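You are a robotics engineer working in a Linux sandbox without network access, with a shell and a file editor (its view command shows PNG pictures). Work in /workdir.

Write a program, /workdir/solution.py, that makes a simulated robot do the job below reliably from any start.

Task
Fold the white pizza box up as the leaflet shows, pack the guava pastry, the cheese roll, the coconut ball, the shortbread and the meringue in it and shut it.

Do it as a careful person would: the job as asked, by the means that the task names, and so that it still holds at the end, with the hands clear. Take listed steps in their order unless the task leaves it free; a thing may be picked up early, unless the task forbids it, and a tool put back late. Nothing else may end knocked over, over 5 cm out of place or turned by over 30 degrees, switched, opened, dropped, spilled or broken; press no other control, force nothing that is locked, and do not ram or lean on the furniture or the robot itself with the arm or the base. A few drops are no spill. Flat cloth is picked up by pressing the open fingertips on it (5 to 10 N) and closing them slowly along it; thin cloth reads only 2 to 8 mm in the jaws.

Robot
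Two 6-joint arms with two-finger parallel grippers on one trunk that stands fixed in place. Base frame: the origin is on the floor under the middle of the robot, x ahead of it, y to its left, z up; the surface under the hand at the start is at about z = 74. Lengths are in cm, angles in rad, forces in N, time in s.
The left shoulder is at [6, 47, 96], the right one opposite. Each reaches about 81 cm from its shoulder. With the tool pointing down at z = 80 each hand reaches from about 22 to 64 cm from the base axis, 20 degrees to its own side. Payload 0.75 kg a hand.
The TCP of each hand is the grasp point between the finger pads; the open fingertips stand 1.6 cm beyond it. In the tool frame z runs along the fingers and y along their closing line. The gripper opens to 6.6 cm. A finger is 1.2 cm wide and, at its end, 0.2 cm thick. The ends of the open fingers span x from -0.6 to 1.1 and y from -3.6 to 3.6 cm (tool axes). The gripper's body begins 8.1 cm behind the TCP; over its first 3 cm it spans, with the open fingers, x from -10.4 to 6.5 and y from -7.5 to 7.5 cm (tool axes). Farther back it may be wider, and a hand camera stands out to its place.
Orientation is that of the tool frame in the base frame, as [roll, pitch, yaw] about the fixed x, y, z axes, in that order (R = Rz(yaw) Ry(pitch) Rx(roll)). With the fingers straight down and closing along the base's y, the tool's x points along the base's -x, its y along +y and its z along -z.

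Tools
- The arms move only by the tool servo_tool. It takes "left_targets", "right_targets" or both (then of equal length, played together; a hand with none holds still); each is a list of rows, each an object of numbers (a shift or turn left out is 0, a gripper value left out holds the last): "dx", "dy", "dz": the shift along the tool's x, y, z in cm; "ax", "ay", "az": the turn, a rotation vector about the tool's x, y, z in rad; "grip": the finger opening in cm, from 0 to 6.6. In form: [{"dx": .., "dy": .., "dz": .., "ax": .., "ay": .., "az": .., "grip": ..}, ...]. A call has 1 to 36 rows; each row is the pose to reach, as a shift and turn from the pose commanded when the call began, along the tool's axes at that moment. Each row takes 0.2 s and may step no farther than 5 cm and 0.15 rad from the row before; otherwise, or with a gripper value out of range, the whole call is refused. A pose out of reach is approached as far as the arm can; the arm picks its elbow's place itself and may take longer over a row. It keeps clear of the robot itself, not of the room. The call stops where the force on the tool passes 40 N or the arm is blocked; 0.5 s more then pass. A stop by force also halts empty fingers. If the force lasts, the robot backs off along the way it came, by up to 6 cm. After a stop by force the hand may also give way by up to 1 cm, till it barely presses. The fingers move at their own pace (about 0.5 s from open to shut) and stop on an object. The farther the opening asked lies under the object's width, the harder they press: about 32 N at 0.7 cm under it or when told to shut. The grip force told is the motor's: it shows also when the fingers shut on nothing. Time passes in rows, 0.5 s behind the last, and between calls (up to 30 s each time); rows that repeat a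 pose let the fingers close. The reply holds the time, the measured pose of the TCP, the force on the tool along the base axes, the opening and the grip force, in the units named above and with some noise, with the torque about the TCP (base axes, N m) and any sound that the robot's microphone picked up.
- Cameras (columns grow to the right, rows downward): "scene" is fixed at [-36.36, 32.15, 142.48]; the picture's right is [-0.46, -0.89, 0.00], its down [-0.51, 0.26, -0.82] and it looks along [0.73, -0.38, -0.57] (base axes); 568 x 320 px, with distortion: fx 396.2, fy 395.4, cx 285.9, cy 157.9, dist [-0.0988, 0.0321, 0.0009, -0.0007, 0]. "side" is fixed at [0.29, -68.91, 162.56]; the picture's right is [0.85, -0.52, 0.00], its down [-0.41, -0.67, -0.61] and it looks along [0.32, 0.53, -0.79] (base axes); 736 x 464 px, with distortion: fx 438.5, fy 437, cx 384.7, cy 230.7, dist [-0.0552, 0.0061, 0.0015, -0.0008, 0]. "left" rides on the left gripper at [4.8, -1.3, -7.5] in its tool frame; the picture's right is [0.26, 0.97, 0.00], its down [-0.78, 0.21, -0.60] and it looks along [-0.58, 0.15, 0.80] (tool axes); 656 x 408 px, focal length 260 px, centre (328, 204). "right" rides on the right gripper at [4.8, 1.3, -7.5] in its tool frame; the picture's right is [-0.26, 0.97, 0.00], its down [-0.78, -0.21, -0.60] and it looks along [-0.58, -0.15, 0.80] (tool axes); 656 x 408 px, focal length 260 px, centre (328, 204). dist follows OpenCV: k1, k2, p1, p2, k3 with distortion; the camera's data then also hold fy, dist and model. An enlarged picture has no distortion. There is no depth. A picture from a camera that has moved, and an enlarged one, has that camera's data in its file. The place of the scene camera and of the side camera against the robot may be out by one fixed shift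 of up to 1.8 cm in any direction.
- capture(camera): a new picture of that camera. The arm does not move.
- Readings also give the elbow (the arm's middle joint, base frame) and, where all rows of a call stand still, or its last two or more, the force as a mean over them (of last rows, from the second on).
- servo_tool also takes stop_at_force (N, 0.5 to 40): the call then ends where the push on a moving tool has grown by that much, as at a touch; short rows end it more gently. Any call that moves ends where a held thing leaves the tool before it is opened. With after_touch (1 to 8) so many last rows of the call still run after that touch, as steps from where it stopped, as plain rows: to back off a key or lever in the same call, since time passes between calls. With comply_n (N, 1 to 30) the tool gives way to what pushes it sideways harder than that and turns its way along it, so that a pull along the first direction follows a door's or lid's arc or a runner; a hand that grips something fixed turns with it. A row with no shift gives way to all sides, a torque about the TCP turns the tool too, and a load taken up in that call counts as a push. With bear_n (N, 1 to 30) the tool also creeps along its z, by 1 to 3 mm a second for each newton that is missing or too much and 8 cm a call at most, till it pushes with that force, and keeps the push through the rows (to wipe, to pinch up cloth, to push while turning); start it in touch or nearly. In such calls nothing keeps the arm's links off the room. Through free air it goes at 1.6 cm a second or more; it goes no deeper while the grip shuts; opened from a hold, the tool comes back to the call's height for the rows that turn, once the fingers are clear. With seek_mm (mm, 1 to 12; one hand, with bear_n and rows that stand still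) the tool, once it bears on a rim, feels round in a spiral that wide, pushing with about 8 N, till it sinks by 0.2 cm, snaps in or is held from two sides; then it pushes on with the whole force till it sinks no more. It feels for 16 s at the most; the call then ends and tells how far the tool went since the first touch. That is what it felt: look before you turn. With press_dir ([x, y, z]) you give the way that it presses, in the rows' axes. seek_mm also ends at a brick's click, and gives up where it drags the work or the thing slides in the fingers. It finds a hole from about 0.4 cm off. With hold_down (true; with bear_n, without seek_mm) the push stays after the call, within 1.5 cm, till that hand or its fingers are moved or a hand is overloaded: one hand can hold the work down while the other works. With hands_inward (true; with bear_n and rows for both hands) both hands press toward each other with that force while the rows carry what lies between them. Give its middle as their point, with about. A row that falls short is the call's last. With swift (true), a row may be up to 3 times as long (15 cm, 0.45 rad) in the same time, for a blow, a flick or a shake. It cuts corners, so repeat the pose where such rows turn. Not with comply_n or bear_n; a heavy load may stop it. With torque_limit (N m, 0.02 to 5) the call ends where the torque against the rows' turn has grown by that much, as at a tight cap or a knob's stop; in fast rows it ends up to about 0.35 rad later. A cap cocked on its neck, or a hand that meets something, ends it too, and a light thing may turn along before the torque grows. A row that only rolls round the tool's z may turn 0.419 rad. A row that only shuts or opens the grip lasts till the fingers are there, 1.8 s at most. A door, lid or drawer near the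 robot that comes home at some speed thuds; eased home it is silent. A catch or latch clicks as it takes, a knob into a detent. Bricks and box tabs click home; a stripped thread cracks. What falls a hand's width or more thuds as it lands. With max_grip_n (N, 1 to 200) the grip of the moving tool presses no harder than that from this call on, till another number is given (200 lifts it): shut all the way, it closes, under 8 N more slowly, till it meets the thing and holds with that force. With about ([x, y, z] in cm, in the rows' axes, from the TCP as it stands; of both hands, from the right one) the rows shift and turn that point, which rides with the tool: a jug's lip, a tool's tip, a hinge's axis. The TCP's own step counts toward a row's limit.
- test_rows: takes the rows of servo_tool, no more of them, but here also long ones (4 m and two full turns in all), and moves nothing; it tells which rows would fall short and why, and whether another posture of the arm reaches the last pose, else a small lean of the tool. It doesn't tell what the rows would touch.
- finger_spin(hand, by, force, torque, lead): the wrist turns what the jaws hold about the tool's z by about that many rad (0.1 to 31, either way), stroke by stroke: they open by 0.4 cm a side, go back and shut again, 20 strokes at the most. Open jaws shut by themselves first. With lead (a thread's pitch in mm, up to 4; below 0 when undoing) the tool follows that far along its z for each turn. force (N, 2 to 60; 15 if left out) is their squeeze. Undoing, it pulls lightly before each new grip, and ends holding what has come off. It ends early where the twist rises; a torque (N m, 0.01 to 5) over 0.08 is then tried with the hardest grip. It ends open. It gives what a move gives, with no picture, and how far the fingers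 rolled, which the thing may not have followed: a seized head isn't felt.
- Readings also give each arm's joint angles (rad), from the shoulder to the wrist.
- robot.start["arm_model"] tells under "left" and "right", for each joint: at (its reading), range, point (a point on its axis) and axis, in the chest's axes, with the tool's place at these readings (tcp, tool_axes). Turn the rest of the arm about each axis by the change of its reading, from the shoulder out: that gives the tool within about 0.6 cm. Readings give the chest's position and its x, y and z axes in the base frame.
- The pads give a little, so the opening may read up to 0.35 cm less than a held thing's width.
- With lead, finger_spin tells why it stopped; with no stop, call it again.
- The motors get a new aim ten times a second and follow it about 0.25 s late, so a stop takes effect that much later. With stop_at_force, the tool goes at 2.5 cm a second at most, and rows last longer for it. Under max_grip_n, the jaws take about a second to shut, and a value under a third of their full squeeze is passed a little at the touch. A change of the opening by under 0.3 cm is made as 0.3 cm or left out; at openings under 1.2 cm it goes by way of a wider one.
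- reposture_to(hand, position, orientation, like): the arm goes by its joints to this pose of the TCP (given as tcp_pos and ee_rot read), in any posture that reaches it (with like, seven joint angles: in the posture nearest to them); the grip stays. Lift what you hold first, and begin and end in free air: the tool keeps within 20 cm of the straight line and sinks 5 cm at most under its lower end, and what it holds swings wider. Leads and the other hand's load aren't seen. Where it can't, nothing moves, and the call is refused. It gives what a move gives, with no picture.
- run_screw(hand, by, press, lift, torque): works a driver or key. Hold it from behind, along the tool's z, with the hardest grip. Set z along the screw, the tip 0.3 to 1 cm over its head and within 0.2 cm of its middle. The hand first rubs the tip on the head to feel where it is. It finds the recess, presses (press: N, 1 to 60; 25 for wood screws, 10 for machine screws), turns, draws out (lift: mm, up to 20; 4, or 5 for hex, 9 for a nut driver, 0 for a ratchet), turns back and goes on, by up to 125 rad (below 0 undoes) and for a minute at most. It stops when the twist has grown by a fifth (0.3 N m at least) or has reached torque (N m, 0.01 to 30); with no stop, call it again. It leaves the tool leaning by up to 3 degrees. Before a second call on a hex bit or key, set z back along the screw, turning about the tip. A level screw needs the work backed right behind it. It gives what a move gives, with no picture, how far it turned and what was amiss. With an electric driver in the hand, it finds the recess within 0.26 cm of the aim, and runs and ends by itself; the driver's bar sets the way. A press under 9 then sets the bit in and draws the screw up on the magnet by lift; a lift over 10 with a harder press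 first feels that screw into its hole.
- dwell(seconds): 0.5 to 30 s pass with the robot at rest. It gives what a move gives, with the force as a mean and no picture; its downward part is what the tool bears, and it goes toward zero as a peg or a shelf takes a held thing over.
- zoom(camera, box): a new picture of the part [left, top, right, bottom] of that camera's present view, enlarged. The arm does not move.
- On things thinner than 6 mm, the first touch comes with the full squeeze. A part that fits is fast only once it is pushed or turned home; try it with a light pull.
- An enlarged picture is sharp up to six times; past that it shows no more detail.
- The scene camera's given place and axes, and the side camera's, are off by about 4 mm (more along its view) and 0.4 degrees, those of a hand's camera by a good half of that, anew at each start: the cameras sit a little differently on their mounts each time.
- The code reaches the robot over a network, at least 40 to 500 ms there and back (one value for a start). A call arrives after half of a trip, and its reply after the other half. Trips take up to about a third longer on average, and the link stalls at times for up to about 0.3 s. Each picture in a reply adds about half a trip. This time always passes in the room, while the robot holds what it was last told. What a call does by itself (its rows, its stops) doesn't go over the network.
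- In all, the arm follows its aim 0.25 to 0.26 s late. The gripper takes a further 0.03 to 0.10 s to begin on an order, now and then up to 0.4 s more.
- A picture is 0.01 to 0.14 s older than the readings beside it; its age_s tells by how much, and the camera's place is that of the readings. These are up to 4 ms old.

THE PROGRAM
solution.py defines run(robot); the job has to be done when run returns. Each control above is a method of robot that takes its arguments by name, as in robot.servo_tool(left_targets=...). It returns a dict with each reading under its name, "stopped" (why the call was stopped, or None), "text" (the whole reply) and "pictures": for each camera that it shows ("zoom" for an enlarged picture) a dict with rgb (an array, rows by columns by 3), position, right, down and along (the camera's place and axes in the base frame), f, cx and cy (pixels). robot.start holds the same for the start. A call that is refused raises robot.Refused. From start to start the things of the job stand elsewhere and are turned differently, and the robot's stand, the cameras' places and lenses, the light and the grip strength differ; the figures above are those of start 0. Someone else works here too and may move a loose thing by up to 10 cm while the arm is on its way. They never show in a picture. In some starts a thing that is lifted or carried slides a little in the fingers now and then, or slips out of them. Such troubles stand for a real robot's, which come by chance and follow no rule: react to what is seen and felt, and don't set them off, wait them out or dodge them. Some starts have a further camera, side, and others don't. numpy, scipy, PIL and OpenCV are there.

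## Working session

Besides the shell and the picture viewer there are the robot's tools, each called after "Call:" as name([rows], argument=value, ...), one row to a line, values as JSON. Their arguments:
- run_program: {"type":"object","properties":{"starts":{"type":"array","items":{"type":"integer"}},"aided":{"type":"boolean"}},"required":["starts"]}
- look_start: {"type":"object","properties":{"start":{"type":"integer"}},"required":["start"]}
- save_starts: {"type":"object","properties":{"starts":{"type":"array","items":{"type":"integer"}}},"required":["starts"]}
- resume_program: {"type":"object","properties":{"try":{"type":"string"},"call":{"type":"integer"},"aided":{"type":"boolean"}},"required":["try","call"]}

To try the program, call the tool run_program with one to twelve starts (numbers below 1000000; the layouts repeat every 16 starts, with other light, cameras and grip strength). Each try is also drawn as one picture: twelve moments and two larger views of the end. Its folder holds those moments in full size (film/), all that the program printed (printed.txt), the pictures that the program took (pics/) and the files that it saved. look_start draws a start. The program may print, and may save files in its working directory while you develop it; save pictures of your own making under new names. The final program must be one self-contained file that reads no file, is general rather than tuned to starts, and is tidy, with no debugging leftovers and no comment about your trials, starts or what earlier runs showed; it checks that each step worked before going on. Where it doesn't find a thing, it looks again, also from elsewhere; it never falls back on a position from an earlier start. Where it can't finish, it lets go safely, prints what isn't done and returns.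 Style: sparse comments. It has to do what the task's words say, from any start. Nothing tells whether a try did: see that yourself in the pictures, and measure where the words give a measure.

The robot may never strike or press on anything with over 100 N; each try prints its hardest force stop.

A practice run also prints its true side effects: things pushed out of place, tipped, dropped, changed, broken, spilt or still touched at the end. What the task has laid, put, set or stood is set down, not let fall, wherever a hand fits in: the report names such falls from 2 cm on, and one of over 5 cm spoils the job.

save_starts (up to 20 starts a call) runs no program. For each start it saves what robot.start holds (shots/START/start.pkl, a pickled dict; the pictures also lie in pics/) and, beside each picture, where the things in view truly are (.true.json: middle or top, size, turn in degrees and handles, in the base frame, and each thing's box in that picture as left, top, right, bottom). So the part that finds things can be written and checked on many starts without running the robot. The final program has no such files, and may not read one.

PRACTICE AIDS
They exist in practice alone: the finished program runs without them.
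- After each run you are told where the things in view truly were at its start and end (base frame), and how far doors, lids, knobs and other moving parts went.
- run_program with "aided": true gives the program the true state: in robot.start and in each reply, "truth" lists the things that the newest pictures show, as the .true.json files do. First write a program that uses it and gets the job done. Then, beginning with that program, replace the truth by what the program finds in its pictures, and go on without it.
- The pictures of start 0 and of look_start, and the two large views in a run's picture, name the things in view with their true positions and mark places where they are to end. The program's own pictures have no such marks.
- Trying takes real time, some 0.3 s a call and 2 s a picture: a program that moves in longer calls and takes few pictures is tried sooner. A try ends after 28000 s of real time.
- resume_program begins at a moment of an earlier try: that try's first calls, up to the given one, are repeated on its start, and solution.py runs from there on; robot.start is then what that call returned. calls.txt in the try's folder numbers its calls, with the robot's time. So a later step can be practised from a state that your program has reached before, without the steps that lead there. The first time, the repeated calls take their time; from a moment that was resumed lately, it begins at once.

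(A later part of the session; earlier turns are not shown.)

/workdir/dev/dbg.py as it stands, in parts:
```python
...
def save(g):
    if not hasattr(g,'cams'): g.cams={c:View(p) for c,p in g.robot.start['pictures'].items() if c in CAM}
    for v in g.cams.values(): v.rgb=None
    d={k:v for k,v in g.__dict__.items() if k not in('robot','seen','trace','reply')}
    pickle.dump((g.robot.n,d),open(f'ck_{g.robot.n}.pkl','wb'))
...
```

View /tmp/packed2.png

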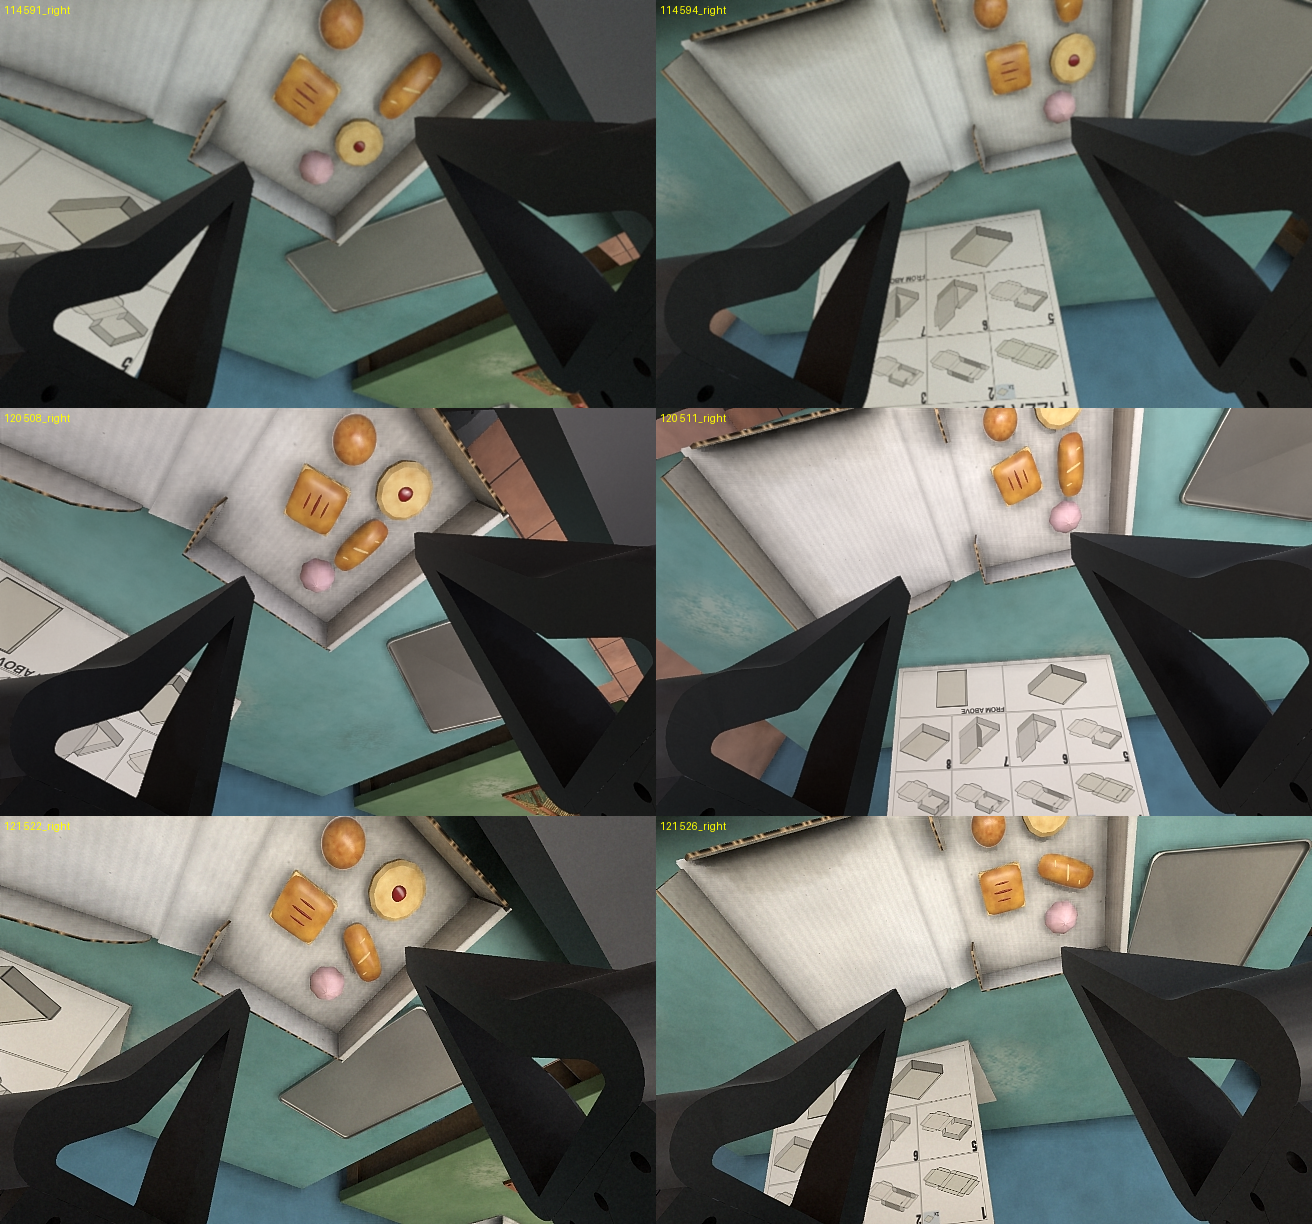

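Call:
run_program(starts=[124,125,126,127])

```text
start 124: the program ran to its end; ended at 1393 s after 508 calls; force stops 0; side effects: none; picture: runs/071_start124/film.png
truly, at the start (base frame, cm): white pizza box middle [36.8, -26.3, 74.1], turned 155.0 degrees; guava pastry middle [48.9, 27.0, 75.4], turned -139.0 degrees; white pizza box inside top [36.7, -26.5, 74.3], turned 155.0 degrees; cheese roll middle [42.7, 21.3, 75.5], turned -139.0 degrees; coconut ball middle [54.1, 20.0, 75.8], turned -144.0 degrees; shortbread middle [49.2, 12.6, 75.3], turned -144.0 degrees; meringue middle [59.3, 13.1, 75.9], turned -142.0 degrees; white pizza box right front ear middle [29.6, -9.6, 74.1], turned to 0.0 degrees (shut 90.0, open 0.0); baking sheet middle [50.7, 17.5, 74.4], turned -143.0 degrees; white pizza box right side middle [24.5, -20.7, 74.1], turned to 0.0 degrees (shut 90.0, open 0.0); white pizza box front wall middle [41.8, -15.4, 74.1], turned to -0.0 degrees (shut 90.0, open 0.0); white pizza box wall top middle [43.0, -12.9, 74.1], turned to -0.0 degrees (shut 90.0, open 0.0); white pizza box inner wall middle [44.1, -10.4, 74.1], turned to -0.0 degrees (shut 90.0, open 0.0); white pizza box right back ear middle [19.5, -31.6, 74.1], turned to 0.0 degrees (shut 90.0, open 0.0); white pizza box left front ear middle [54.2, -20.8, 74.1], turned to -0.0 degrees (shut 90.0, open 0.0); white pizza box back wall middle [31.8, -37.3, 74.1], turned to -0.0 degrees (shut 90.0, open 0.0)
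truly, at the end (base frame, cm): white pizza box middle [32.5, -9.7, 74.1], turned -179.0 degrees; guava pastry middle [32.5, -13.5, 75.3], turned -164.0 degrees; white pizza box inside top [32.5, -9.9, 74.3], turned -179.0 degrees; cheese roll middle [25.8, -6.1, 75.4], turned -90.0 degrees; coconut ball middle [25.4, -11.6, 75.7], turned -178.0 degrees; shortbread middle [32.9, -5.6, 75.2], turned -144.0 degrees; meringue middle [38.6, -7.5, 75.8], turned -142.0 degrees; baking sheet middle [50.7, 17.5, 74.4], turned -143.0 degrees; white pizza box wall top middle [32.4, -0.4, 79.0], turned to 83.2 degrees (shut 90.0, open 0.0); white pizza box front wall middle [32.4, -0.1, 76.6], turned to 89.4 degrees (shut 90.0, open 0.0); white pizza box inner wall middle [32.4, -0.8, 76.7], turned to 95.9 degrees (shut 90.0, open 0.0); white pizza box right front ear middle [24.1, -0.5, 76.6], turned to 89.6 degrees (shut 90.0, open 0.0); white pizza box lid flap middle [32.4, -1.2, 76.3], turned to 85.7 degrees (shut 90.0, open 0.0); white pizza box left front ear middle [40.6, -0.3, 76.6], turned to 89.6 degrees (shut 90.0, open 0.0); white pizza box back wall middle [32.6, -19.5, 76.6], turned to 88.0 degrees (shut 90.0, open 0.0); white pizza box right back ear middle [24.1, -19.1, 76.6], turned to 90.2 degrees (shut 90.0, open 0.0)
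truly, parts that move: white pizza box right front ear turns from 90 (shut) to 0 (open) degrees: 0 at the start, -14.7 to 149.6 on the way, 89.6 at the end; white pizza box right side turns from 90 (shut) to 0 (open) degrees: 0 at the start, 0 to 141.6 on the way, 89.6 at the end; white pizza box front wall turns from 90 (shut) to 0 (open) degrees: -0 at the start, -0.2 to 91.3 on the way, 89.4 at the end; white pizza box wall top turns from 90 (shut) to 0 (open) degrees: -0 at the start, -0 to 148.9 on the way, 83.2 at the end; white pizza box inner wall turns from 90 (shut) to 0 (open) degrees: -0 at the start, -0.2 to 108 on the way, 95.9 at the end; white pizza box right back ear turns from 90 (shut) to 0 (open) degrees: 0 at the start, -14.7 to 170.9 on the way, 90.2 at the end; white pizza box left front ear turns from 90 (shut) to 0 (open) degrees: -0 at the start, -19.8 to 144.6 on the way, 89.6 at the end; white pizza box back wall turns from 90 (shut) to 0 (open) degrees: -0 at the start, -0.3 to 90.5 on the way, 88 at the end
The box is folded, packed and shut.

start 125: the program ran to its end; ended at 1270 s after 521 calls; force stops 1, the hardest at 40 N; side effects: none; picture: runs/071_start125/film.png
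truly, at the start (base frame, cm): white pizza box middle [28.3, -24.5, 74.1], turned -172.0 degrees; guava pastry middle [46.9, 13.3, 75.4], turned 109.0 degrees; white pizza box inside top [28.3, -24.7, 74.3], turned -172.0 degrees; cheese roll middle [43.9, 21.2, 75.5], turned 109.0 degrees; coconut ball middle [38.5, 11.0, 75.8], turned 104.0 degrees; shortbread middle [33.4, 18.4, 75.3], turned 104.0 degrees; meringue middle [30.1, 8.8, 75.9], turned 106.0 degrees; white pizza box wall top middle [26.1, -9.9, 74.1], turned to -0.0 degrees (shut 90.0, open 0.0); white pizza box inner wall middle [25.7, -7.2, 74.1], turned to 0.0 degrees (shut 90.0, open 0.0); white pizza box front wall middle [26.5, -12.6, 74.1], turned to -0.0 degrees (shut 90.0, open 0.0); baking sheet middle [37.4, 15.1, 74.4], turned 105.0 degrees; white pizza box left front ear middle [39.9, -10.4, 74.1], turned to -0.0 degrees (shut 90.0, open 0.0); white pizza box left side middle [41.7, -22.5, 74.1], turned to 0.0 degrees (shut 90.0, open 0.0); white pizza box right side middle [14.8, -26.5, 74.1], turned to 0.0 degrees (shut 90.0, open 0.0); white pizza box back wall middle [30.0, -36.5, 74.1], turned to -0.0 degrees (shut 90.0, open 0.0); white pizza box left back ear middle [43.4, -34.4, 74.1], turned to 0.0 degrees (shut 90.0, open 0.0)
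truly, at the end (base frame, cm): white pizza box middle [33.0, -9.7, 74.1], turned -180.0 degrees; guava pastry middle [33.0, -13.5, 75.3], turned 90.0 degrees; white pizza box inside top [33.0, -9.8, 74.3], turned -180.0 degrees; shortbread middle [33.5, -7.3, 75.2], turned 105.0 degrees; meringue middle [39.3, -14.2, 75.8], turned 55.0 degrees; baking sheet middle [37.4, 15.1, 74.4], turned 105.0 degrees; white pizza box wall top middle [32.9, -0.3, 78.9], turned to 92.8 degrees (shut 90.0, open 0.0); white pizza box front wall middle [32.9, 0.0, 76.6], turned to 89.4 degrees (shut 90.0, open 0.0); white pizza box lid flap middle [32.9, -1.1, 77.3], turned to 87.8 degrees (shut 90.0, open 0.0); white pizza box inner wall middle [32.9, -0.7, 76.6], turned to 86.3 degrees (shut 90.0, open 0.0); white pizza box left front ear middle [41.2, -0.3, 76.6], turned to 89.6 degrees (shut 90.0, open 0.0); white pizza box back wall middle [33.0, -19.4, 76.6], turned to 87.3 degrees (shut 90.0, open 0.0); white pizza box left back ear middle [41.5, -19.0, 76.6], turned to 89.4 degrees (shut 90.0, open 0.0); leaflet middle [63.2, -31.1, 87.3], turned -83.0 degrees; white pizza box lid middle [33.0, -10.4, 79.1], turned to 91.6 degrees (shut 90.0, open 0.0)
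truly, parts that move: white pizza box wall top turns from 90 (shut) to 0 (open) degrees: -0 at the start, -0.1 to 147.5 on the way, 92.8 at the end; white pizza box inner wall turns from 90 (shut) to 0 (open) degrees: 0 at the start, -0.2 to 108.5 on the way, 86.3 at the end; white pizza box front wall turns from 90 (shut) to 0 (open) degrees: -0 at the start, -0.2 to 91.8 on the way, 89.4 at the end; white pizza box left front ear turns from 90 (shut) to 0 (open) degrees: -0 at the start, -26.5 to 145.9 on the way, 89.6 at the end; white pizza box left side turns from 90 (shut) to 0 (open) degrees: 0 at the start, 0 to 145.8 on the way, 89.6 at the end; white pizza box right side turns from 90 (shut) to 0 (open) degrees: 0 at the start, 0 to 142.5 on the way, 89.6 at the end; white pizza box back wall turns from 90 (shut) to 0 (open) degrees: -0 at the start, -0.6 to 90.5 on the way, 87.3 at the end; white pizza box left back ear turns from 90 (shut) to 0 (open) degrees: 0 at the start, -26.5 to 170.6 on the way, 89.4 at the end
The box is folded, packed and shut.

start 126: the program ran to its end; ended at 1206 s after 478 calls; force stops 1, the hardest at 40 N; side effects: none; picture: runs/071_start126/film.png
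truly, at the start (base frame, cm): white pizza box middle [37.0, -30.1, 74.1], turned -169.0 degrees; guava pastry middle [57.9, -4.5, 75.4], turned 72.0 degrees; white pizza box inside top [37.1, -30.2, 74.3], turned -169.0 degrees; cheese roll middle [60.2, 3.6, 75.5], turned 72.0 degrees; coconut ball middle [49.8, -1.2, 75.8], turned 67.0 degrees; shortbread middle [50.1, 7.7, 75.3], turned 67.0 degrees; meringue middle [41.7, 2.0, 75.9], turned 69.0 degrees; white pizza box back wall middle [39.3, -41.9, 74.1], turned to -0.0 degrees (shut 90.0, open 0.0); cage roof middle [48.0, 73.0, 78.3], turned -90.0 degrees; white pizza box left back ear middle [52.6, -39.3, 74.1], turned to 0.0 degrees (shut 90.0, open 0.0); white pizza box left side middle [50.3, -27.5, 74.1], turned to 0.0 degrees (shut 90.0, open 0.0); white pizza box right back ear middle [26.0, -44.5, 74.1], turned to 0.0 degrees (shut 90.0, open 0.0); white pizza box right side middle [23.7, -32.7, 74.1], turned to 0.0 degrees (shut 90.0, open 0.0); white pizza box lid middle [41.6, -53.2, 74.1], turned to 0.0 degrees (shut 90.0, open 0.0); white pizza box front wall middle [34.7, -18.2, 74.1], turned to -0.0 degrees (shut 90.0, open 0.0); white pizza box left lid wing middle [54.0, -51.2, 74.1], turned to 0.0 degrees (shut 90.0, open 0.0)
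truly, at the end (base frame, cm): white pizza box middle [31.0, -13.9, 74.1], turned -180.0 degrees; guava pastry middle [31.0, -18.1, 75.3], turned 0.0 degrees; white pizza box inside top [31.0, -14.0, 74.3], turned -180.0 degrees; cheese roll middle [36.1, -12.1, 75.4], turned 1.0 degrees; coconut ball middle [25.0, -18.3, 75.7], turned 178.0 degrees; shortbread middle [26.0, -10.3, 75.2], turned 67.0 degrees; meringue middle [37.9, -17.9, 75.8], turned -1.0 degrees; white pizza box back wall middle [31.1, -23.6, 76.6], turned to 87.5 degrees (shut 90.0, open 0.0); white pizza box right back ear middle [22.6, -23.3, 76.6], turned to 89.5 degrees (shut 90.0, open 0.0); white pizza box left back ear middle [39.5, -23.2, 76.6], turned to 89.5 degrees (shut 90.0, open 0.0); white pizza box wall top middle [30.9, -4.5, 78.9], turned to 91.3 degrees (shut 90.0, open 0.0); white pizza box front wall middle [30.9, -4.2, 76.6], turned to 89.4 degrees (shut 90.0, open 0.0); white pizza box inner wall middle [30.9, -4.9, 76.6], turned to 87.8 degrees (shut 90.0, open 0.0); white pizza box right front ear middle [22.7, -4.6, 76.6], turned to 89.6 degrees (shut 90.0, open 0.0); white pizza box lid flap middle [30.9, -5.4, 76.3], turned to 85.2 degrees (shut 90.0, open 0.0); white pizza box left front ear middle [39.2, -4.5, 76.6], turned to 89.6 degrees (shut 90.0, open 0.0)
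truly, parts that move: white pizza box back wall turns from 90 (shut) to 0 (open) degrees: -0 at the start, -0.5 to 90.5 on the way, 87.5 at the end; white pizza box left back ear turns from 90 (shut) to 0 (open) degrees: 0 at the start, -21 to 171.5 on the way, 89.5 at the end; white pizza box left side turns from 90 (shut) to 0 (open) degrees: 0 at the start, 0 to 144 on the way, 89.6 at the end; white pizza box right back ear turns from 90 (shut) to 0 (open) degrees: 0 at the start, -20.2 to 169.5 on the way, 89.5 at the end; white pizza box right side turns from 90 (shut) to 0 (open) degrees: 0 at the start, 0 to 143.7 on the way, 89.6 at the end; white pizza box lid turns from 90 (shut) to 0 (open) degrees: 0 at the start, -0.2 to 94.5 on the way, 94.5 at the end; white pizza box front wall turns from 90 (shut) to 0 (open) degrees: -0 at the start, -0.2 to 94.1 on the way, 89.4 at the end; white pizza box left lid wing turns from 90 (shut) to 0 (open) degrees: 0 at the start, 0 to 172 on the way, 93 at the end
The box is folded, packed and shut.

start 127: the program ran to its end; ended at 1163 s after 473 calls; force stops 0; side effects: none; picture: runs/071_start127/film.png
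truly, at the start (base frame, cm): white pizza box middle [44.9, -23.0, 74.1], turned 173.0 degrees; guava pastry middle [44.2, 19.0, 75.4], turned -54.0 degrees; white pizza box inside top [44.9, -23.2, 74.3], turned 173.0 degrees; cheese roll middle [49.3, 12.3, 75.5], turned -54.0 degrees; coconut ball middle [51.6, 23.6, 75.8], turned -59.0 degrees; shortbread middle [58.6, 18.0, 75.3], turned -60.0 degrees; meringue middle [59.0, 28.1, 75.9], turned -57.0 degrees; white pizza box right front ear middle [33.0, -9.1, 74.1], turned to -0.0 degrees (shut 90.0, open 0.0); white pizza box front wall middle [46.4, -11.1, 74.1], turned to -0.0 degrees (shut 90.0, open 0.0); white pizza box wall top middle [46.8, -8.3, 74.1], turned to -0.0 degrees (shut 90.0, open 0.0); white pizza box right side middle [31.4, -21.3, 74.1], turned to 0.0 degrees (shut 90.0, open 0.0); white pizza box inner wall middle [47.1, -5.7, 74.1], turned to 0.0 degrees (shut 90.0, open 0.0); baking sheet middle [53.8, 20.0, 74.4], turned -59.0 degrees; white pizza box right back ear middle [29.9, -33.2, 74.1], turned to 0.0 degrees (shut 90.0, open 0.0); white pizza box left front ear middle [59.9, -12.6, 74.1], turned to -0.0 degrees (shut 90.0, open 0.0); white pizza box back wall middle [43.3, -35.0, 74.1], turned to -0.0 degrees (shut 90.0, open 0.0)
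truly, at the end (base frame, cm): white pizza box middle [32.1, -11.6, 74.1], turned 179.0 degrees; guava pastry middle [24.9, -7.7, 75.3], turned -90.0 degrees; coconut ball middle [36.7, -9.1, 75.7], turned -54.0 degrees; shortbread middle [32.4, -7.9, 75.2], turned -104.0 degrees; meringue middle [31.7, -15.4, 75.8], turned -52.0 degrees; baking sheet middle [53.8, 20.0, 74.4], turned -59.0 degrees; white pizza box wall top middle [32.2, -2.3, 78.9], turned to 91.7 degrees (shut 90.0, open 0.0); white pizza box front wall middle [32.2, -2.0, 76.6], turned to 89.4 degrees (shut 90.0, open 0.0); white pizza box back wall middle [32.0, -21.4, 76.6], turned to 87.8 degrees (shut 90.0, open 0.0); white pizza box inner wall middle [32.2, -2.7, 76.6], turned to 87.5 degrees (shut 90.0, open 0.0); white pizza box right front ear middle [24.0, -2.2, 76.6], turned to 89.6 degrees (shut 90.0, open 0.0); white pizza box right back ear middle [23.6, -20.9, 76.6], turned to 90.2 degrees (shut 90.0, open 0.0); white pizza box lid flap middle [32.2, -3.1, 76.3], turned to 85.5 degrees (shut 90.0, open 0.0); white pizza box left front ear middle [40.4, -2.4, 76.6], turned to 89.6 degrees (shut 90.0, open 0.0); white pizza box left back ear middle [40.5, -21.0, 76.6], turned to 89.9 degrees (shut 90.0, open 0.0); white pizza box lid middle [32.1, -12.3, 78.6], turned to 94.2 degrees (shut 90.0, open 0.0)
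truly, parts that move: white pizza box right front ear turns from 90 (shut) to 0 (open) degrees: -0 at the start, -12.7 to 148.9 on the way, 89.6 at the end; white pizza box front wall turns from 90 (shut) to 0 (open) degrees: -0 at the start, -0.2 to 91.7 on the way, 89.4 at the end; white pizza box wall top turns from 90 (shut) to 0 (open) degrees: -0 at the start, -0 to 148.7 on the way, 91.7 at the end; white pizza box right side turns from 90 (shut) to 0 (open) degrees: 0 at the start, 0 to 140.6 on the way, 89.6 at the end; white pizza box inner wall turns from 90 (shut) to 0 (open) degrees: 0 at the start, -0.5 to 98.3 on the way, 87.5 at the end; white pizza box right back ear turns from 90 (shut) to 0 (open) degrees: 0 at the start, -12.7 to 172 on the way, 90.2 at the end; white pizza box left front ear turns from 90 (shut) to 0 (open) degrees: -0 at the start, -25 to 144.7 on the way, 89.6 at the end; white pizza box back wall turns from 90 (shut) to 0 (open) degrees: -0 at the start, -0.2 to 90.5 on the way, 87.8 at the end
The box is folded, packed and shut.
```

```bash
cd /workdir; cat > /tmp/m.py <<'E'
from PIL import Image, ImageDraw
import glob,os
for s in range(124,128):
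    fs=sorted(glob.glob(f'runs/071_start{s}/pics/*.png'),key=lambda f:int(os.path.basename(f).split('_')[0]))
    print(s,[os.path.basename(f)[:-4] for f in fs[-12:]])
E
python3 /tmp/m.py; sed -n 1900,2010p solution.py
```

```text
124 ['519_left', '521_left', '527_left', '529_left', '530_right', '536_left', '540_right', '543_right', '544_left', '546_left', '564_right', '565_left']
125 ['517_left', '520_right', '523_right', '524_left', '526_left', '545_right', '546_left', '553_right', '554_left', '556_left', '576_right', '577_left']
126 ['483_left', '486_right', '488_right', '494_right', '495_left', '501_right', '503_right', '506_right', '507_left', '509_left', '528_right', '529_left']
127 ['479_left', '481_left', '483_left', '489_left', '490_right', '496_left', '500_right', '503_right', '504_left', '506_left', '525_right', '526_left']
            self.move('left', way_out[-1:])
            return self.press_lid(push)
        if entered:
            self.move('left', way_out[-1:])
        self.move('right', arc[:2:-1], 2)
        self.back_off('right', 4)
        self.move('left', way_out[2 * entered:])

    def shut_lid(self):
        self.see_lid([{'back': self.folds['back']}])
        self.fixed -= {'back', 'lid'}
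        pressed = False
        for _ in range(5):
            pressed = not pressed and self.folds['back'] + self.folds['lid'] > 155 and self.folds['flap'] > 30
            if pressed:
                self.hop('right', raised(self.behind_lid(self.box(), 88, 80)[0], 4), 0, 14)
                self.press_lid(partial(self.behind_lid, self.box()))
            else:
                self.bring_lid_down()
            self.see_lid([dict(zip(('back', 'lid', 'flap', 'wing+', 'wing-'), (*a, 87, 87)))
                          for a in ((88, 93, 88), (87, 80, 80), (87, 82, 45), (80, 60, 70), (65, 40, 70), (52, 50, 65), (45, 32, 70), (42, 18, 70))])
            if 176 < self.folds['back'] + self.folds['lid'] < 190 and self.folds['flap'] > 30:
                return
        raise Unfinished('the lid does not stay shut')


INSIDE = np.array([[-9.9, -8.5], [9.9, 7.7]])
PLACES = np.array([(x, y) for x in (-6.2, 0, 6.2) for y in (3.4, -4.2)])
SPOTS = np.stack(np.meshgrid(np.arange(-7.7, 7.8, 0.7), np.arange(-6.3, 5.7, 0.7)), -1).reshape(-1, 2)
LEANS = (0, 10, 18, 25, 31, 37, 43)
CARRYING = 7.2
# The jaws pass their force limit by a few newtons at the touch, which the soft pastries barely bear.
SQUEEZE = dict.fromkeys(PASTRIES, 3.0) | {'guava pastry': 1.5, 'cheese roll': 1.0}


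class Relief:
    """The heights of the box and the pastries, widened by a margin."""
    CELL, CORNER = 0.2, np.array([0.0, -100.0])

    def __init__(self, box, folds, pastries, margin):
        self.z = np.zeros((500, 800), np.float32)
        for name, F in list(panel_frames(folds).items())[1:]:
            poly, (n, d) = np.array(PANELS[name][3]), PRISMS[name]
            P = np.stack(np.meshgrid(*(np.arange(a, b, 0.12) for a, b in zip(poly.min(0), poly.max(0))), (-0.13, 0.13)), -1).reshape(-1, 3)
            P = apply(box @ F, P[(P @ n.T < d + 0.01).all(1)])
            np.maximum.at(self.z, self.cells(P), P[:, 2] - TABLE)
        for name, place in pastries.items():
            for ring in pastry_points(name, place).reshape(-1, len(COMPASS), 3):
                top = cv2.fillConvexPoly(np.zeros_like(self.z), np.c_[self.cells(ring)[::-1]].astype(np.int32), ring[0, 2] - TABLE + 0.5)
                self.z = np.maximum(self.z, top)
        k = 2 * round(margin / self.CELL) + 1
        self.z = cv2.dilate(self.z, cv2.getStructuringElement(cv2.MORPH_ELLIPSE, (k, k)))
        self.z += margin * (self.z > 0)

    def cells(self, P):
        ij = np.clip(((P[..., :2] - self.CORNER) / self.CELL).round().astype(int), 0, np.array(self.z.shape) - 1)
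        return ij[..., 0], ij[..., 1]

    def clears(self, P):
        return (P[..., 2] - TABLE > self.z[self.cells(P)]).all(-1)


def grasp(place, yaw, lean):
    """The hand's pose round a pastry, leaning back toward its camera."""
    R, rise = upright(yaw, lean, yaw + 180), 0.45 + 0.45 * np.sin(np.radians(lean))
    return frame(R, np.array([*place[:2], TABLE + FOOT + rise]) + 0.5 * R[:, 2] * [1, 1, 0])


def hand_points(T, opening):
    return apply(T, np.vstack([HULL[::2], fingers(opening)]))


def apart(A, B):
    return np.linalg.norm(gap(A, B) * [1, 1, 0, 0, 0, 10])


class Packer(Shutter):
    def __init__(self, robot):
        super().__init__(robot)
        self.loose, self.packed, self.last, self.vacated = {}, {}, {}, []

    def pastries(self, but=None):
        B = self.box()
        inside = {n: np.r_[apply(B, [*p[:2], 0])[:2], p[2] + self.x[BOX][2]] for n, p in self.packed.items()}
        return {n: p for n, p in {**self.loose, **inside}.items() if n != but}

    def reliefs(self, but):
        return [Relief(self.box(), self.folds, self.pastries(but), margin) for margin in (0.2, 0.5, 0.9)]

    def can_lift(self, side, T):
        return self.reaches(side, T) and self.reaches(side, raised(T, CARRYING))

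    def picks(self, side, name, lean, reliefs):
        """Yaws at which a hand can take a pastry, each with a cost."""
        width, length, radius = PASTRIES[name][:3]
        place, arm = self.loose[name], self.arms[side]
        period, found = 10 if 2 * radius == length else 90 if width == length else 180, {}
        for turn in range(0, 360, 10):
            yaw, askew = np.degrees(place[2]) + 90 + turn, min(turn % period, -turn % period)
            T = grasp(place, yaw, lean)
            room = askew <= 20 and arm.slack(T) > 0.8 and sum(r.clears(hand_points(T, min(WIDE, width + 1.8))) for r in reliefs)
            if room and self.can_lift(side, T):
                found[yaw] = 0.8 * (3 - room) + 0.3 * max(0, 3 - arm.slack(T)) + askew ** 2 / 300
        return found

    def puts(self, name, lean, reliefs):
        """Places and yaws at which a pastry can be let go in the box, cheapest first."""
        width, B, found = PASTRIES[name][0], self.box(), []
        free = [p for p in PLACES if all(np.linalg.norm(p - q[:2]) > 3.5 for q in self.packed.values())]
        away = np.linalg.norm(SPOTS[:, None] - (free or PLACES), axis=2).min(1)
        spots = apply(B, np.c_[SPOTS, 0 * away]) * [1, 1, 0]
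```

View /workdir/runs/071_start125/film.png

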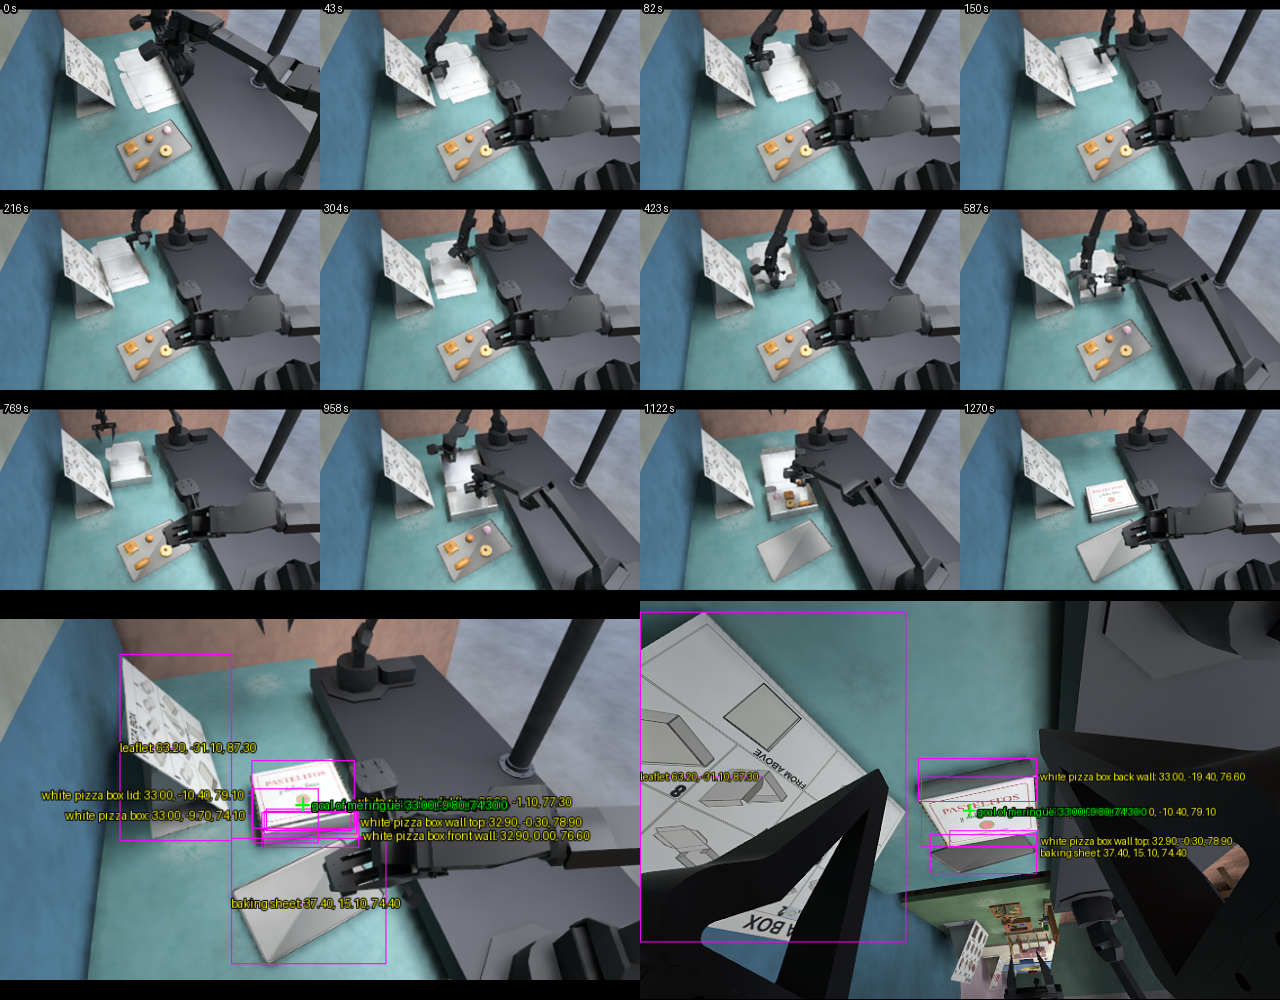

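```bash
cd /workdir; cat > /tmp/m.py <<'E'
from PIL import Image, ImageDraw
sel=[(125,'520_right'),(125,'545_right'),(125,'546_left'),(125,'553_right'),(125,'554_left'),(125,'576_right'),(125,'577_left'),(127,'500_right'),(127,'526_left')]
W,H=560,348
im=Image.new('RGB',(W*3,H*3))
for i,(s,n) in enumerate(sel):
    p=Image.open(f'runs/071_start{s}/pics/{n}.png').convert('RGB').resize((W,H))
    ImageDraw.Draw(p).text((4,4),f'{s} {n}',fill=(255,255,0))
    im.paste(p,((i%3)*W,(i//3)*H))
im.save('/tmp/packed3.png')
E
python3 /tmp/m.py; sed -n 1825,1907p solution.py; tail -62 runs/071_start125/calls.txt | cut -c1-150
```

```text
                self.expect('lid', max(3, rest[1]), 0.5)
            self.see_lid([{'back': a, 'flap': 75} | ({} if rose else {'lid': b}) for a, b in ((25, 3), (12, 12), (38, 3), (0, 3), (0, 34))])
            if self.folds['back'] > 15 and (rose or self.folds['lid'] < 15):
                return self.fix({n: self.folds[n] for n in ('back', 'lid')})
        raise Unfinished('the lid does not stay up')

    def behind_lid(self, box, back, lid, force=0.0):
        """The shut fingertips on the lid's outer face."""
        pitch = np.interp(back + lid, [35, 70, 120, 150], [68, 62, 50, 30])
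        F = panel_frames({'back': back, 'lid': lid})['lid']
        thumb = (0, -14.4 - np.interp(back + lid, [70, 130], [14, 10.5]), -0.3)
        return box @ frame(upright(0, pitch, -90), apply(F, thumb)), 0.0, np.r_[-force * UP, 0, 0, 0]

    def astride_lid(self, box, back, lid, force=0.0):
        """One fingertip on the lid and one on the back wall, which a lid with a soft crease doesn't draw up."""
        F = panel_frames({'back': back, 'lid': lid})
        high = apply(F['lid'], (0, -np.interp(back, [80, 88], [16, 20]), -0.2))
        across = high - apply(F['back'], (0, -13.4, -0.2))
        R = upright(0, min(np.degrees(np.arctan2(across[2], across[1])), np.interp(back, [50, 85], [55, 63])), -90)
        opening = np.linalg.norm(across)
        return box @ frame(R, high - R[:, 1] * opening / 2), opening, np.r_[-force * UP, 0, 0, 0]

    def before_flap(self, box, R, lid, flap):
        """The shut fingertips on the flap's outer face near its edge, but above the rim."""
        F = panel_frames({'back': 90, 'lid': min(lid, 79) - 2, 'flap': flap})['flap']
        p = apply(F, [RIM[0], -35.8, -THICK / 2]) + [0, 0.43, -0.25]
        return frame(R, apply(box, [*p[:2], max(p[2], 5.9)])), 0.0

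    def tip_lid_over(self, push, arc, first, lever):
        """Push the lid over from behind until its wings are between the sides, unless they catch."""
        self.hop('right', frame(p=-8 * self.box()[:3, 1]) @ arc[0][0], 0, 23)
        self.move('right', arc, 1.5)
        for lids in np.split(np.linspace(first, 67, 12), 4):
            entered = self.move('right', [push(88, a) for a in lids], 0.7)
            if not entered or self.error('right')[2] > 0.4 + 0.8 * lever:
                return False
        return True

    def tuck_flap(self, push, tip, lever):
        """The left hand steers the flap in as the lid sinks; a lid that stays high has its flap on the rim."""
        B = self.box()
        R, out, level = tip[:3, :3], B[:3, 1], self.error('right')[2]

        def lower(lids, flaps):
            self.send({'right': self.plan(self.arms['right'], [push(88, a) for a in lids]),
                       'left': self.plan(self.arms['left'], [self.before_flap(B, R, *p) for p in zip(lids, flaps)])})

        tuck = [self.before_flap(B, R, 65, a) for a in (60, 75, 88, 110)]
        self.move('left', [(tip, 0), (frame(p=3 * out + UP) @ tip, 0), (frame(p=2 * out + 0.5 * UP) @ tuck[0][0], 0)] + tuck, 0.8)
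        for first, bend in ((67, 128), (76, 140), (76, 152)):
            lids = np.arange(first, 87)
            lower(lids, np.interp(lids, [67, 77, 81, 86], [110, bend, bend, 108]))
            inside = self.error('right')[2] - level < 1.25 * lever
            if inside:
                break
        else:
            lower([80, 75, 70], [108, 100, 90])
        self.move('left', [(frame(p=2 * out + UP) @ tip, 0)], 1.0)
        return inside

    def press_lid(self, push):
        """Press the lid home, and leave it slowly."""
        self.move('right', [push(88, 91)] + [push(88, 93, 12)] * 4, 0.5)
        T, opening, _ = push(88, 91)
        self.move('right', [(raised(T, by), opening) for by in (0, 1, 2, 3, 5, 7)], 1.0)
        self.move('right', [(frame(p=-8 * self.box()[:3, 1] + 18 * UP) @ T, WIDE)])

    def bring_lid_down(self):
        B = self.box()
        pose, first, lever = (self.behind_lid, 33, 0.75) if self.folds['lid'] < 25 else (self.astride_lid, 42, 0.4)
        push = partial(pose, B)
        arc = [self.behind_lid(B, *p) for p in np.linspace((-15, 42), (60, 36), 12)] + [push(*p) for p in np.linspace((60, 36), (88, first), 6)]
        way_out = self.anchor(*self.anchorage(RIM, {'back': 88, 'lid': 50}, (43, 48)), 14, look=True)
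        entered = self.tip_lid_over(push, arc, first, lever)
        if entered and self.tuck_flap(push, way_out[0][0], lever):
            self.move('left', way_out[-1:])
            return self.press_lid(push)
        if entered:
            self.move('left', way_out[-1:])
        self.move('right', arc[:2:-1], 2)
        self.back_off('right', 4)
        self.move('left', way_out[2 * entered:])

460 1130.6 s servo_tool
461 1130.7 s capture
462 1135.3 s servo_tool
463 1138.5 s servo_tool
464 1138.6 s capture
465 1140.0 s servo_tool
466 1143.0 s servo_tool
467 1143.1 s capture
468 1143.3 s capture
469 1146.2 s servo_tool
470 1146.3 s capture
471 1149.0 s servo_tool
472 1150.4 s servo_tool
473 1155.2 s servo_tool
474 1162.9 s servo_tool
475 1164.3 s servo_tool
476 1165.7 s servo_tool
477 1167.1 s servo_tool
478 1168.5 s servo_tool
479 1173.5 s servo_tool
480 1178.3 s servo_tool
481 1179.8 s servo_tool
482 1181.2 s servo_tool
483 1183.4 s servo_tool
484 1186.0 s servo_tool
485 1188.0 s servo_tool
486 1190.6 s servo_tool
487 1192.8 s servo_tool
488 1192.9 s capture
489 1193.1 s capture
490 1197.3 s servo_tool
491 1201.5 s servo_tool
492 1204.1 s servo_tool
493 1206.1 s servo_tool
494 1207.1 s servo_tool
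495 1209.3 s servo_tool
496 1209.4 s capture
497 1209.6 s capture
498 1214.0 s servo_tool
499 1214.1 s capture
500 1216.7 s servo_tool
501 1218.1 s servo_tool
502 1223.0 s servo_tool
503 1230.6 s servo_tool
504 1233.2 s servo_tool
505 1234.6 s servo_tool
506 1236.0 s servo_tool
507 1237.4 s servo_tool
508 1238.8 s servo_tool
509 1243.8 s servo_tool
510 1248.7 s servo_tool
511 1250.1 s servo_tool
512 1251.5 s servo_tool
513 1253.5 s servo_tool
514 1256.1 s servo_tool
515 1258.1 s servo_tool
516 1260.7 s servo_tool
517 1263.1 s servo_tool
518 1263.2 s capture
519 1263.4 s capture
520 1265.9 s servo_tool
521 1270.3 s servo_tool
```

View /tmp/packed3.png

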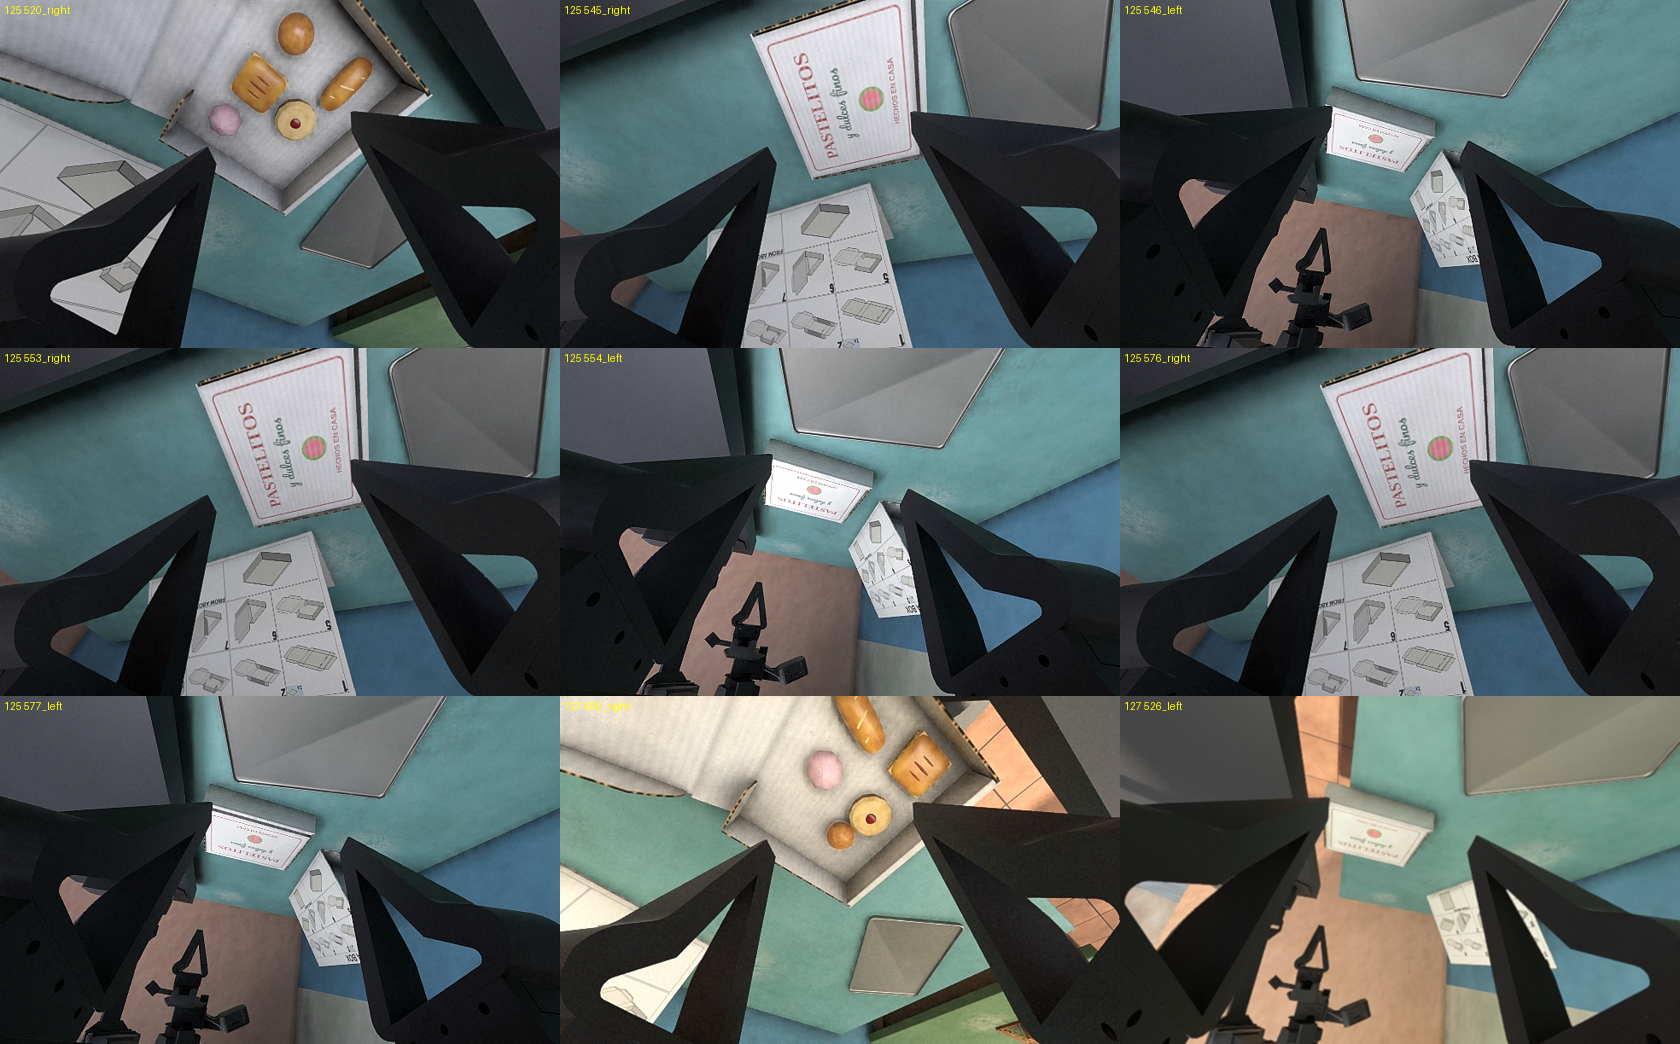

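```bash
cd /workdir; cmp solution.py runs/071_start125/solution.py && cmp solution.py runs/070_start112/solution.py && echo "tested file == solution.py"; grep -n "open(\|truth\|imwrite\|\.save(\|pickle\|import " solution.py; for d in $(ls -d runs/06[0-9]_*); do echo "$d $(wc -l < $d/solution.py) | $(tail -1 $d/printed.txt | cut -c1-110)"; done | tail -40
```

```text
tested file == solution.py
6:import copy
7:import re
8:from functools import partial
10:import cv2
11:import numpy as np
12:from scipy.spatial.transform import Rotation as Rot
runs/060_start67 24 | 
runs/060_start86 24 | 
runs/060_start87 24 | 
runs/061_start72 40 | 
runs/061_start76 40 | 
runs/061_start79 40 | 
runs/061_start88 40 | 
runs/061_start93 40 | 
runs/061_start94 40 | 
runs/062_start64 39 | 
runs/062_start76 39 | 
runs/062_start79 39 | 
runs/062_start88 39 | 
runs/062_start93 39 | 
runs/062_start94 39 | 
runs/063_start100 6 | 
runs/063_start101 6 | 
runs/063_start102 6 | 
runs/063_start103 6 | 
runs/063_start108 6 | 
runs/063_start109 6 | shutting the lid: the box is not to be seen
runs/063_start110 6 | 
runs/063_start111 6 | rolling the front wall in: the left hand does not see the box
runs/063_start96 6 | shutting the lid: the box is not to be seen
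runs/063_start97 6 | 
runs/063_start98 6 | 
runs/063_start99 6 | 
runs/064_start102 36 | 
runs/064_start86 36 | 
runs/064_start98 36 | 
runs/065_start102 10 | 1 5.0 5.11 4.78 1.1 5.08 | pure 1.7 4.99 0.1
runs/066_start102 13 | every row is in reach ['stopped', 'text', 'every row is in reach', 'truth', 'pictures']
runs/067_start102 14 | 0.0:5.11 -111.9:0.00 -111.9:0.00 -111.9:0.00 -111.9:0.00 -111.9:0.00 -111.9:0.00 -111.9:0.00 -111.9:0.00 -111.
runs/068_start102 29 | 
runs/068_start86 29 | 
runs/068_start98 29 | 
runs/068_start99 29 | 
runs/069_start109 20 | 
```

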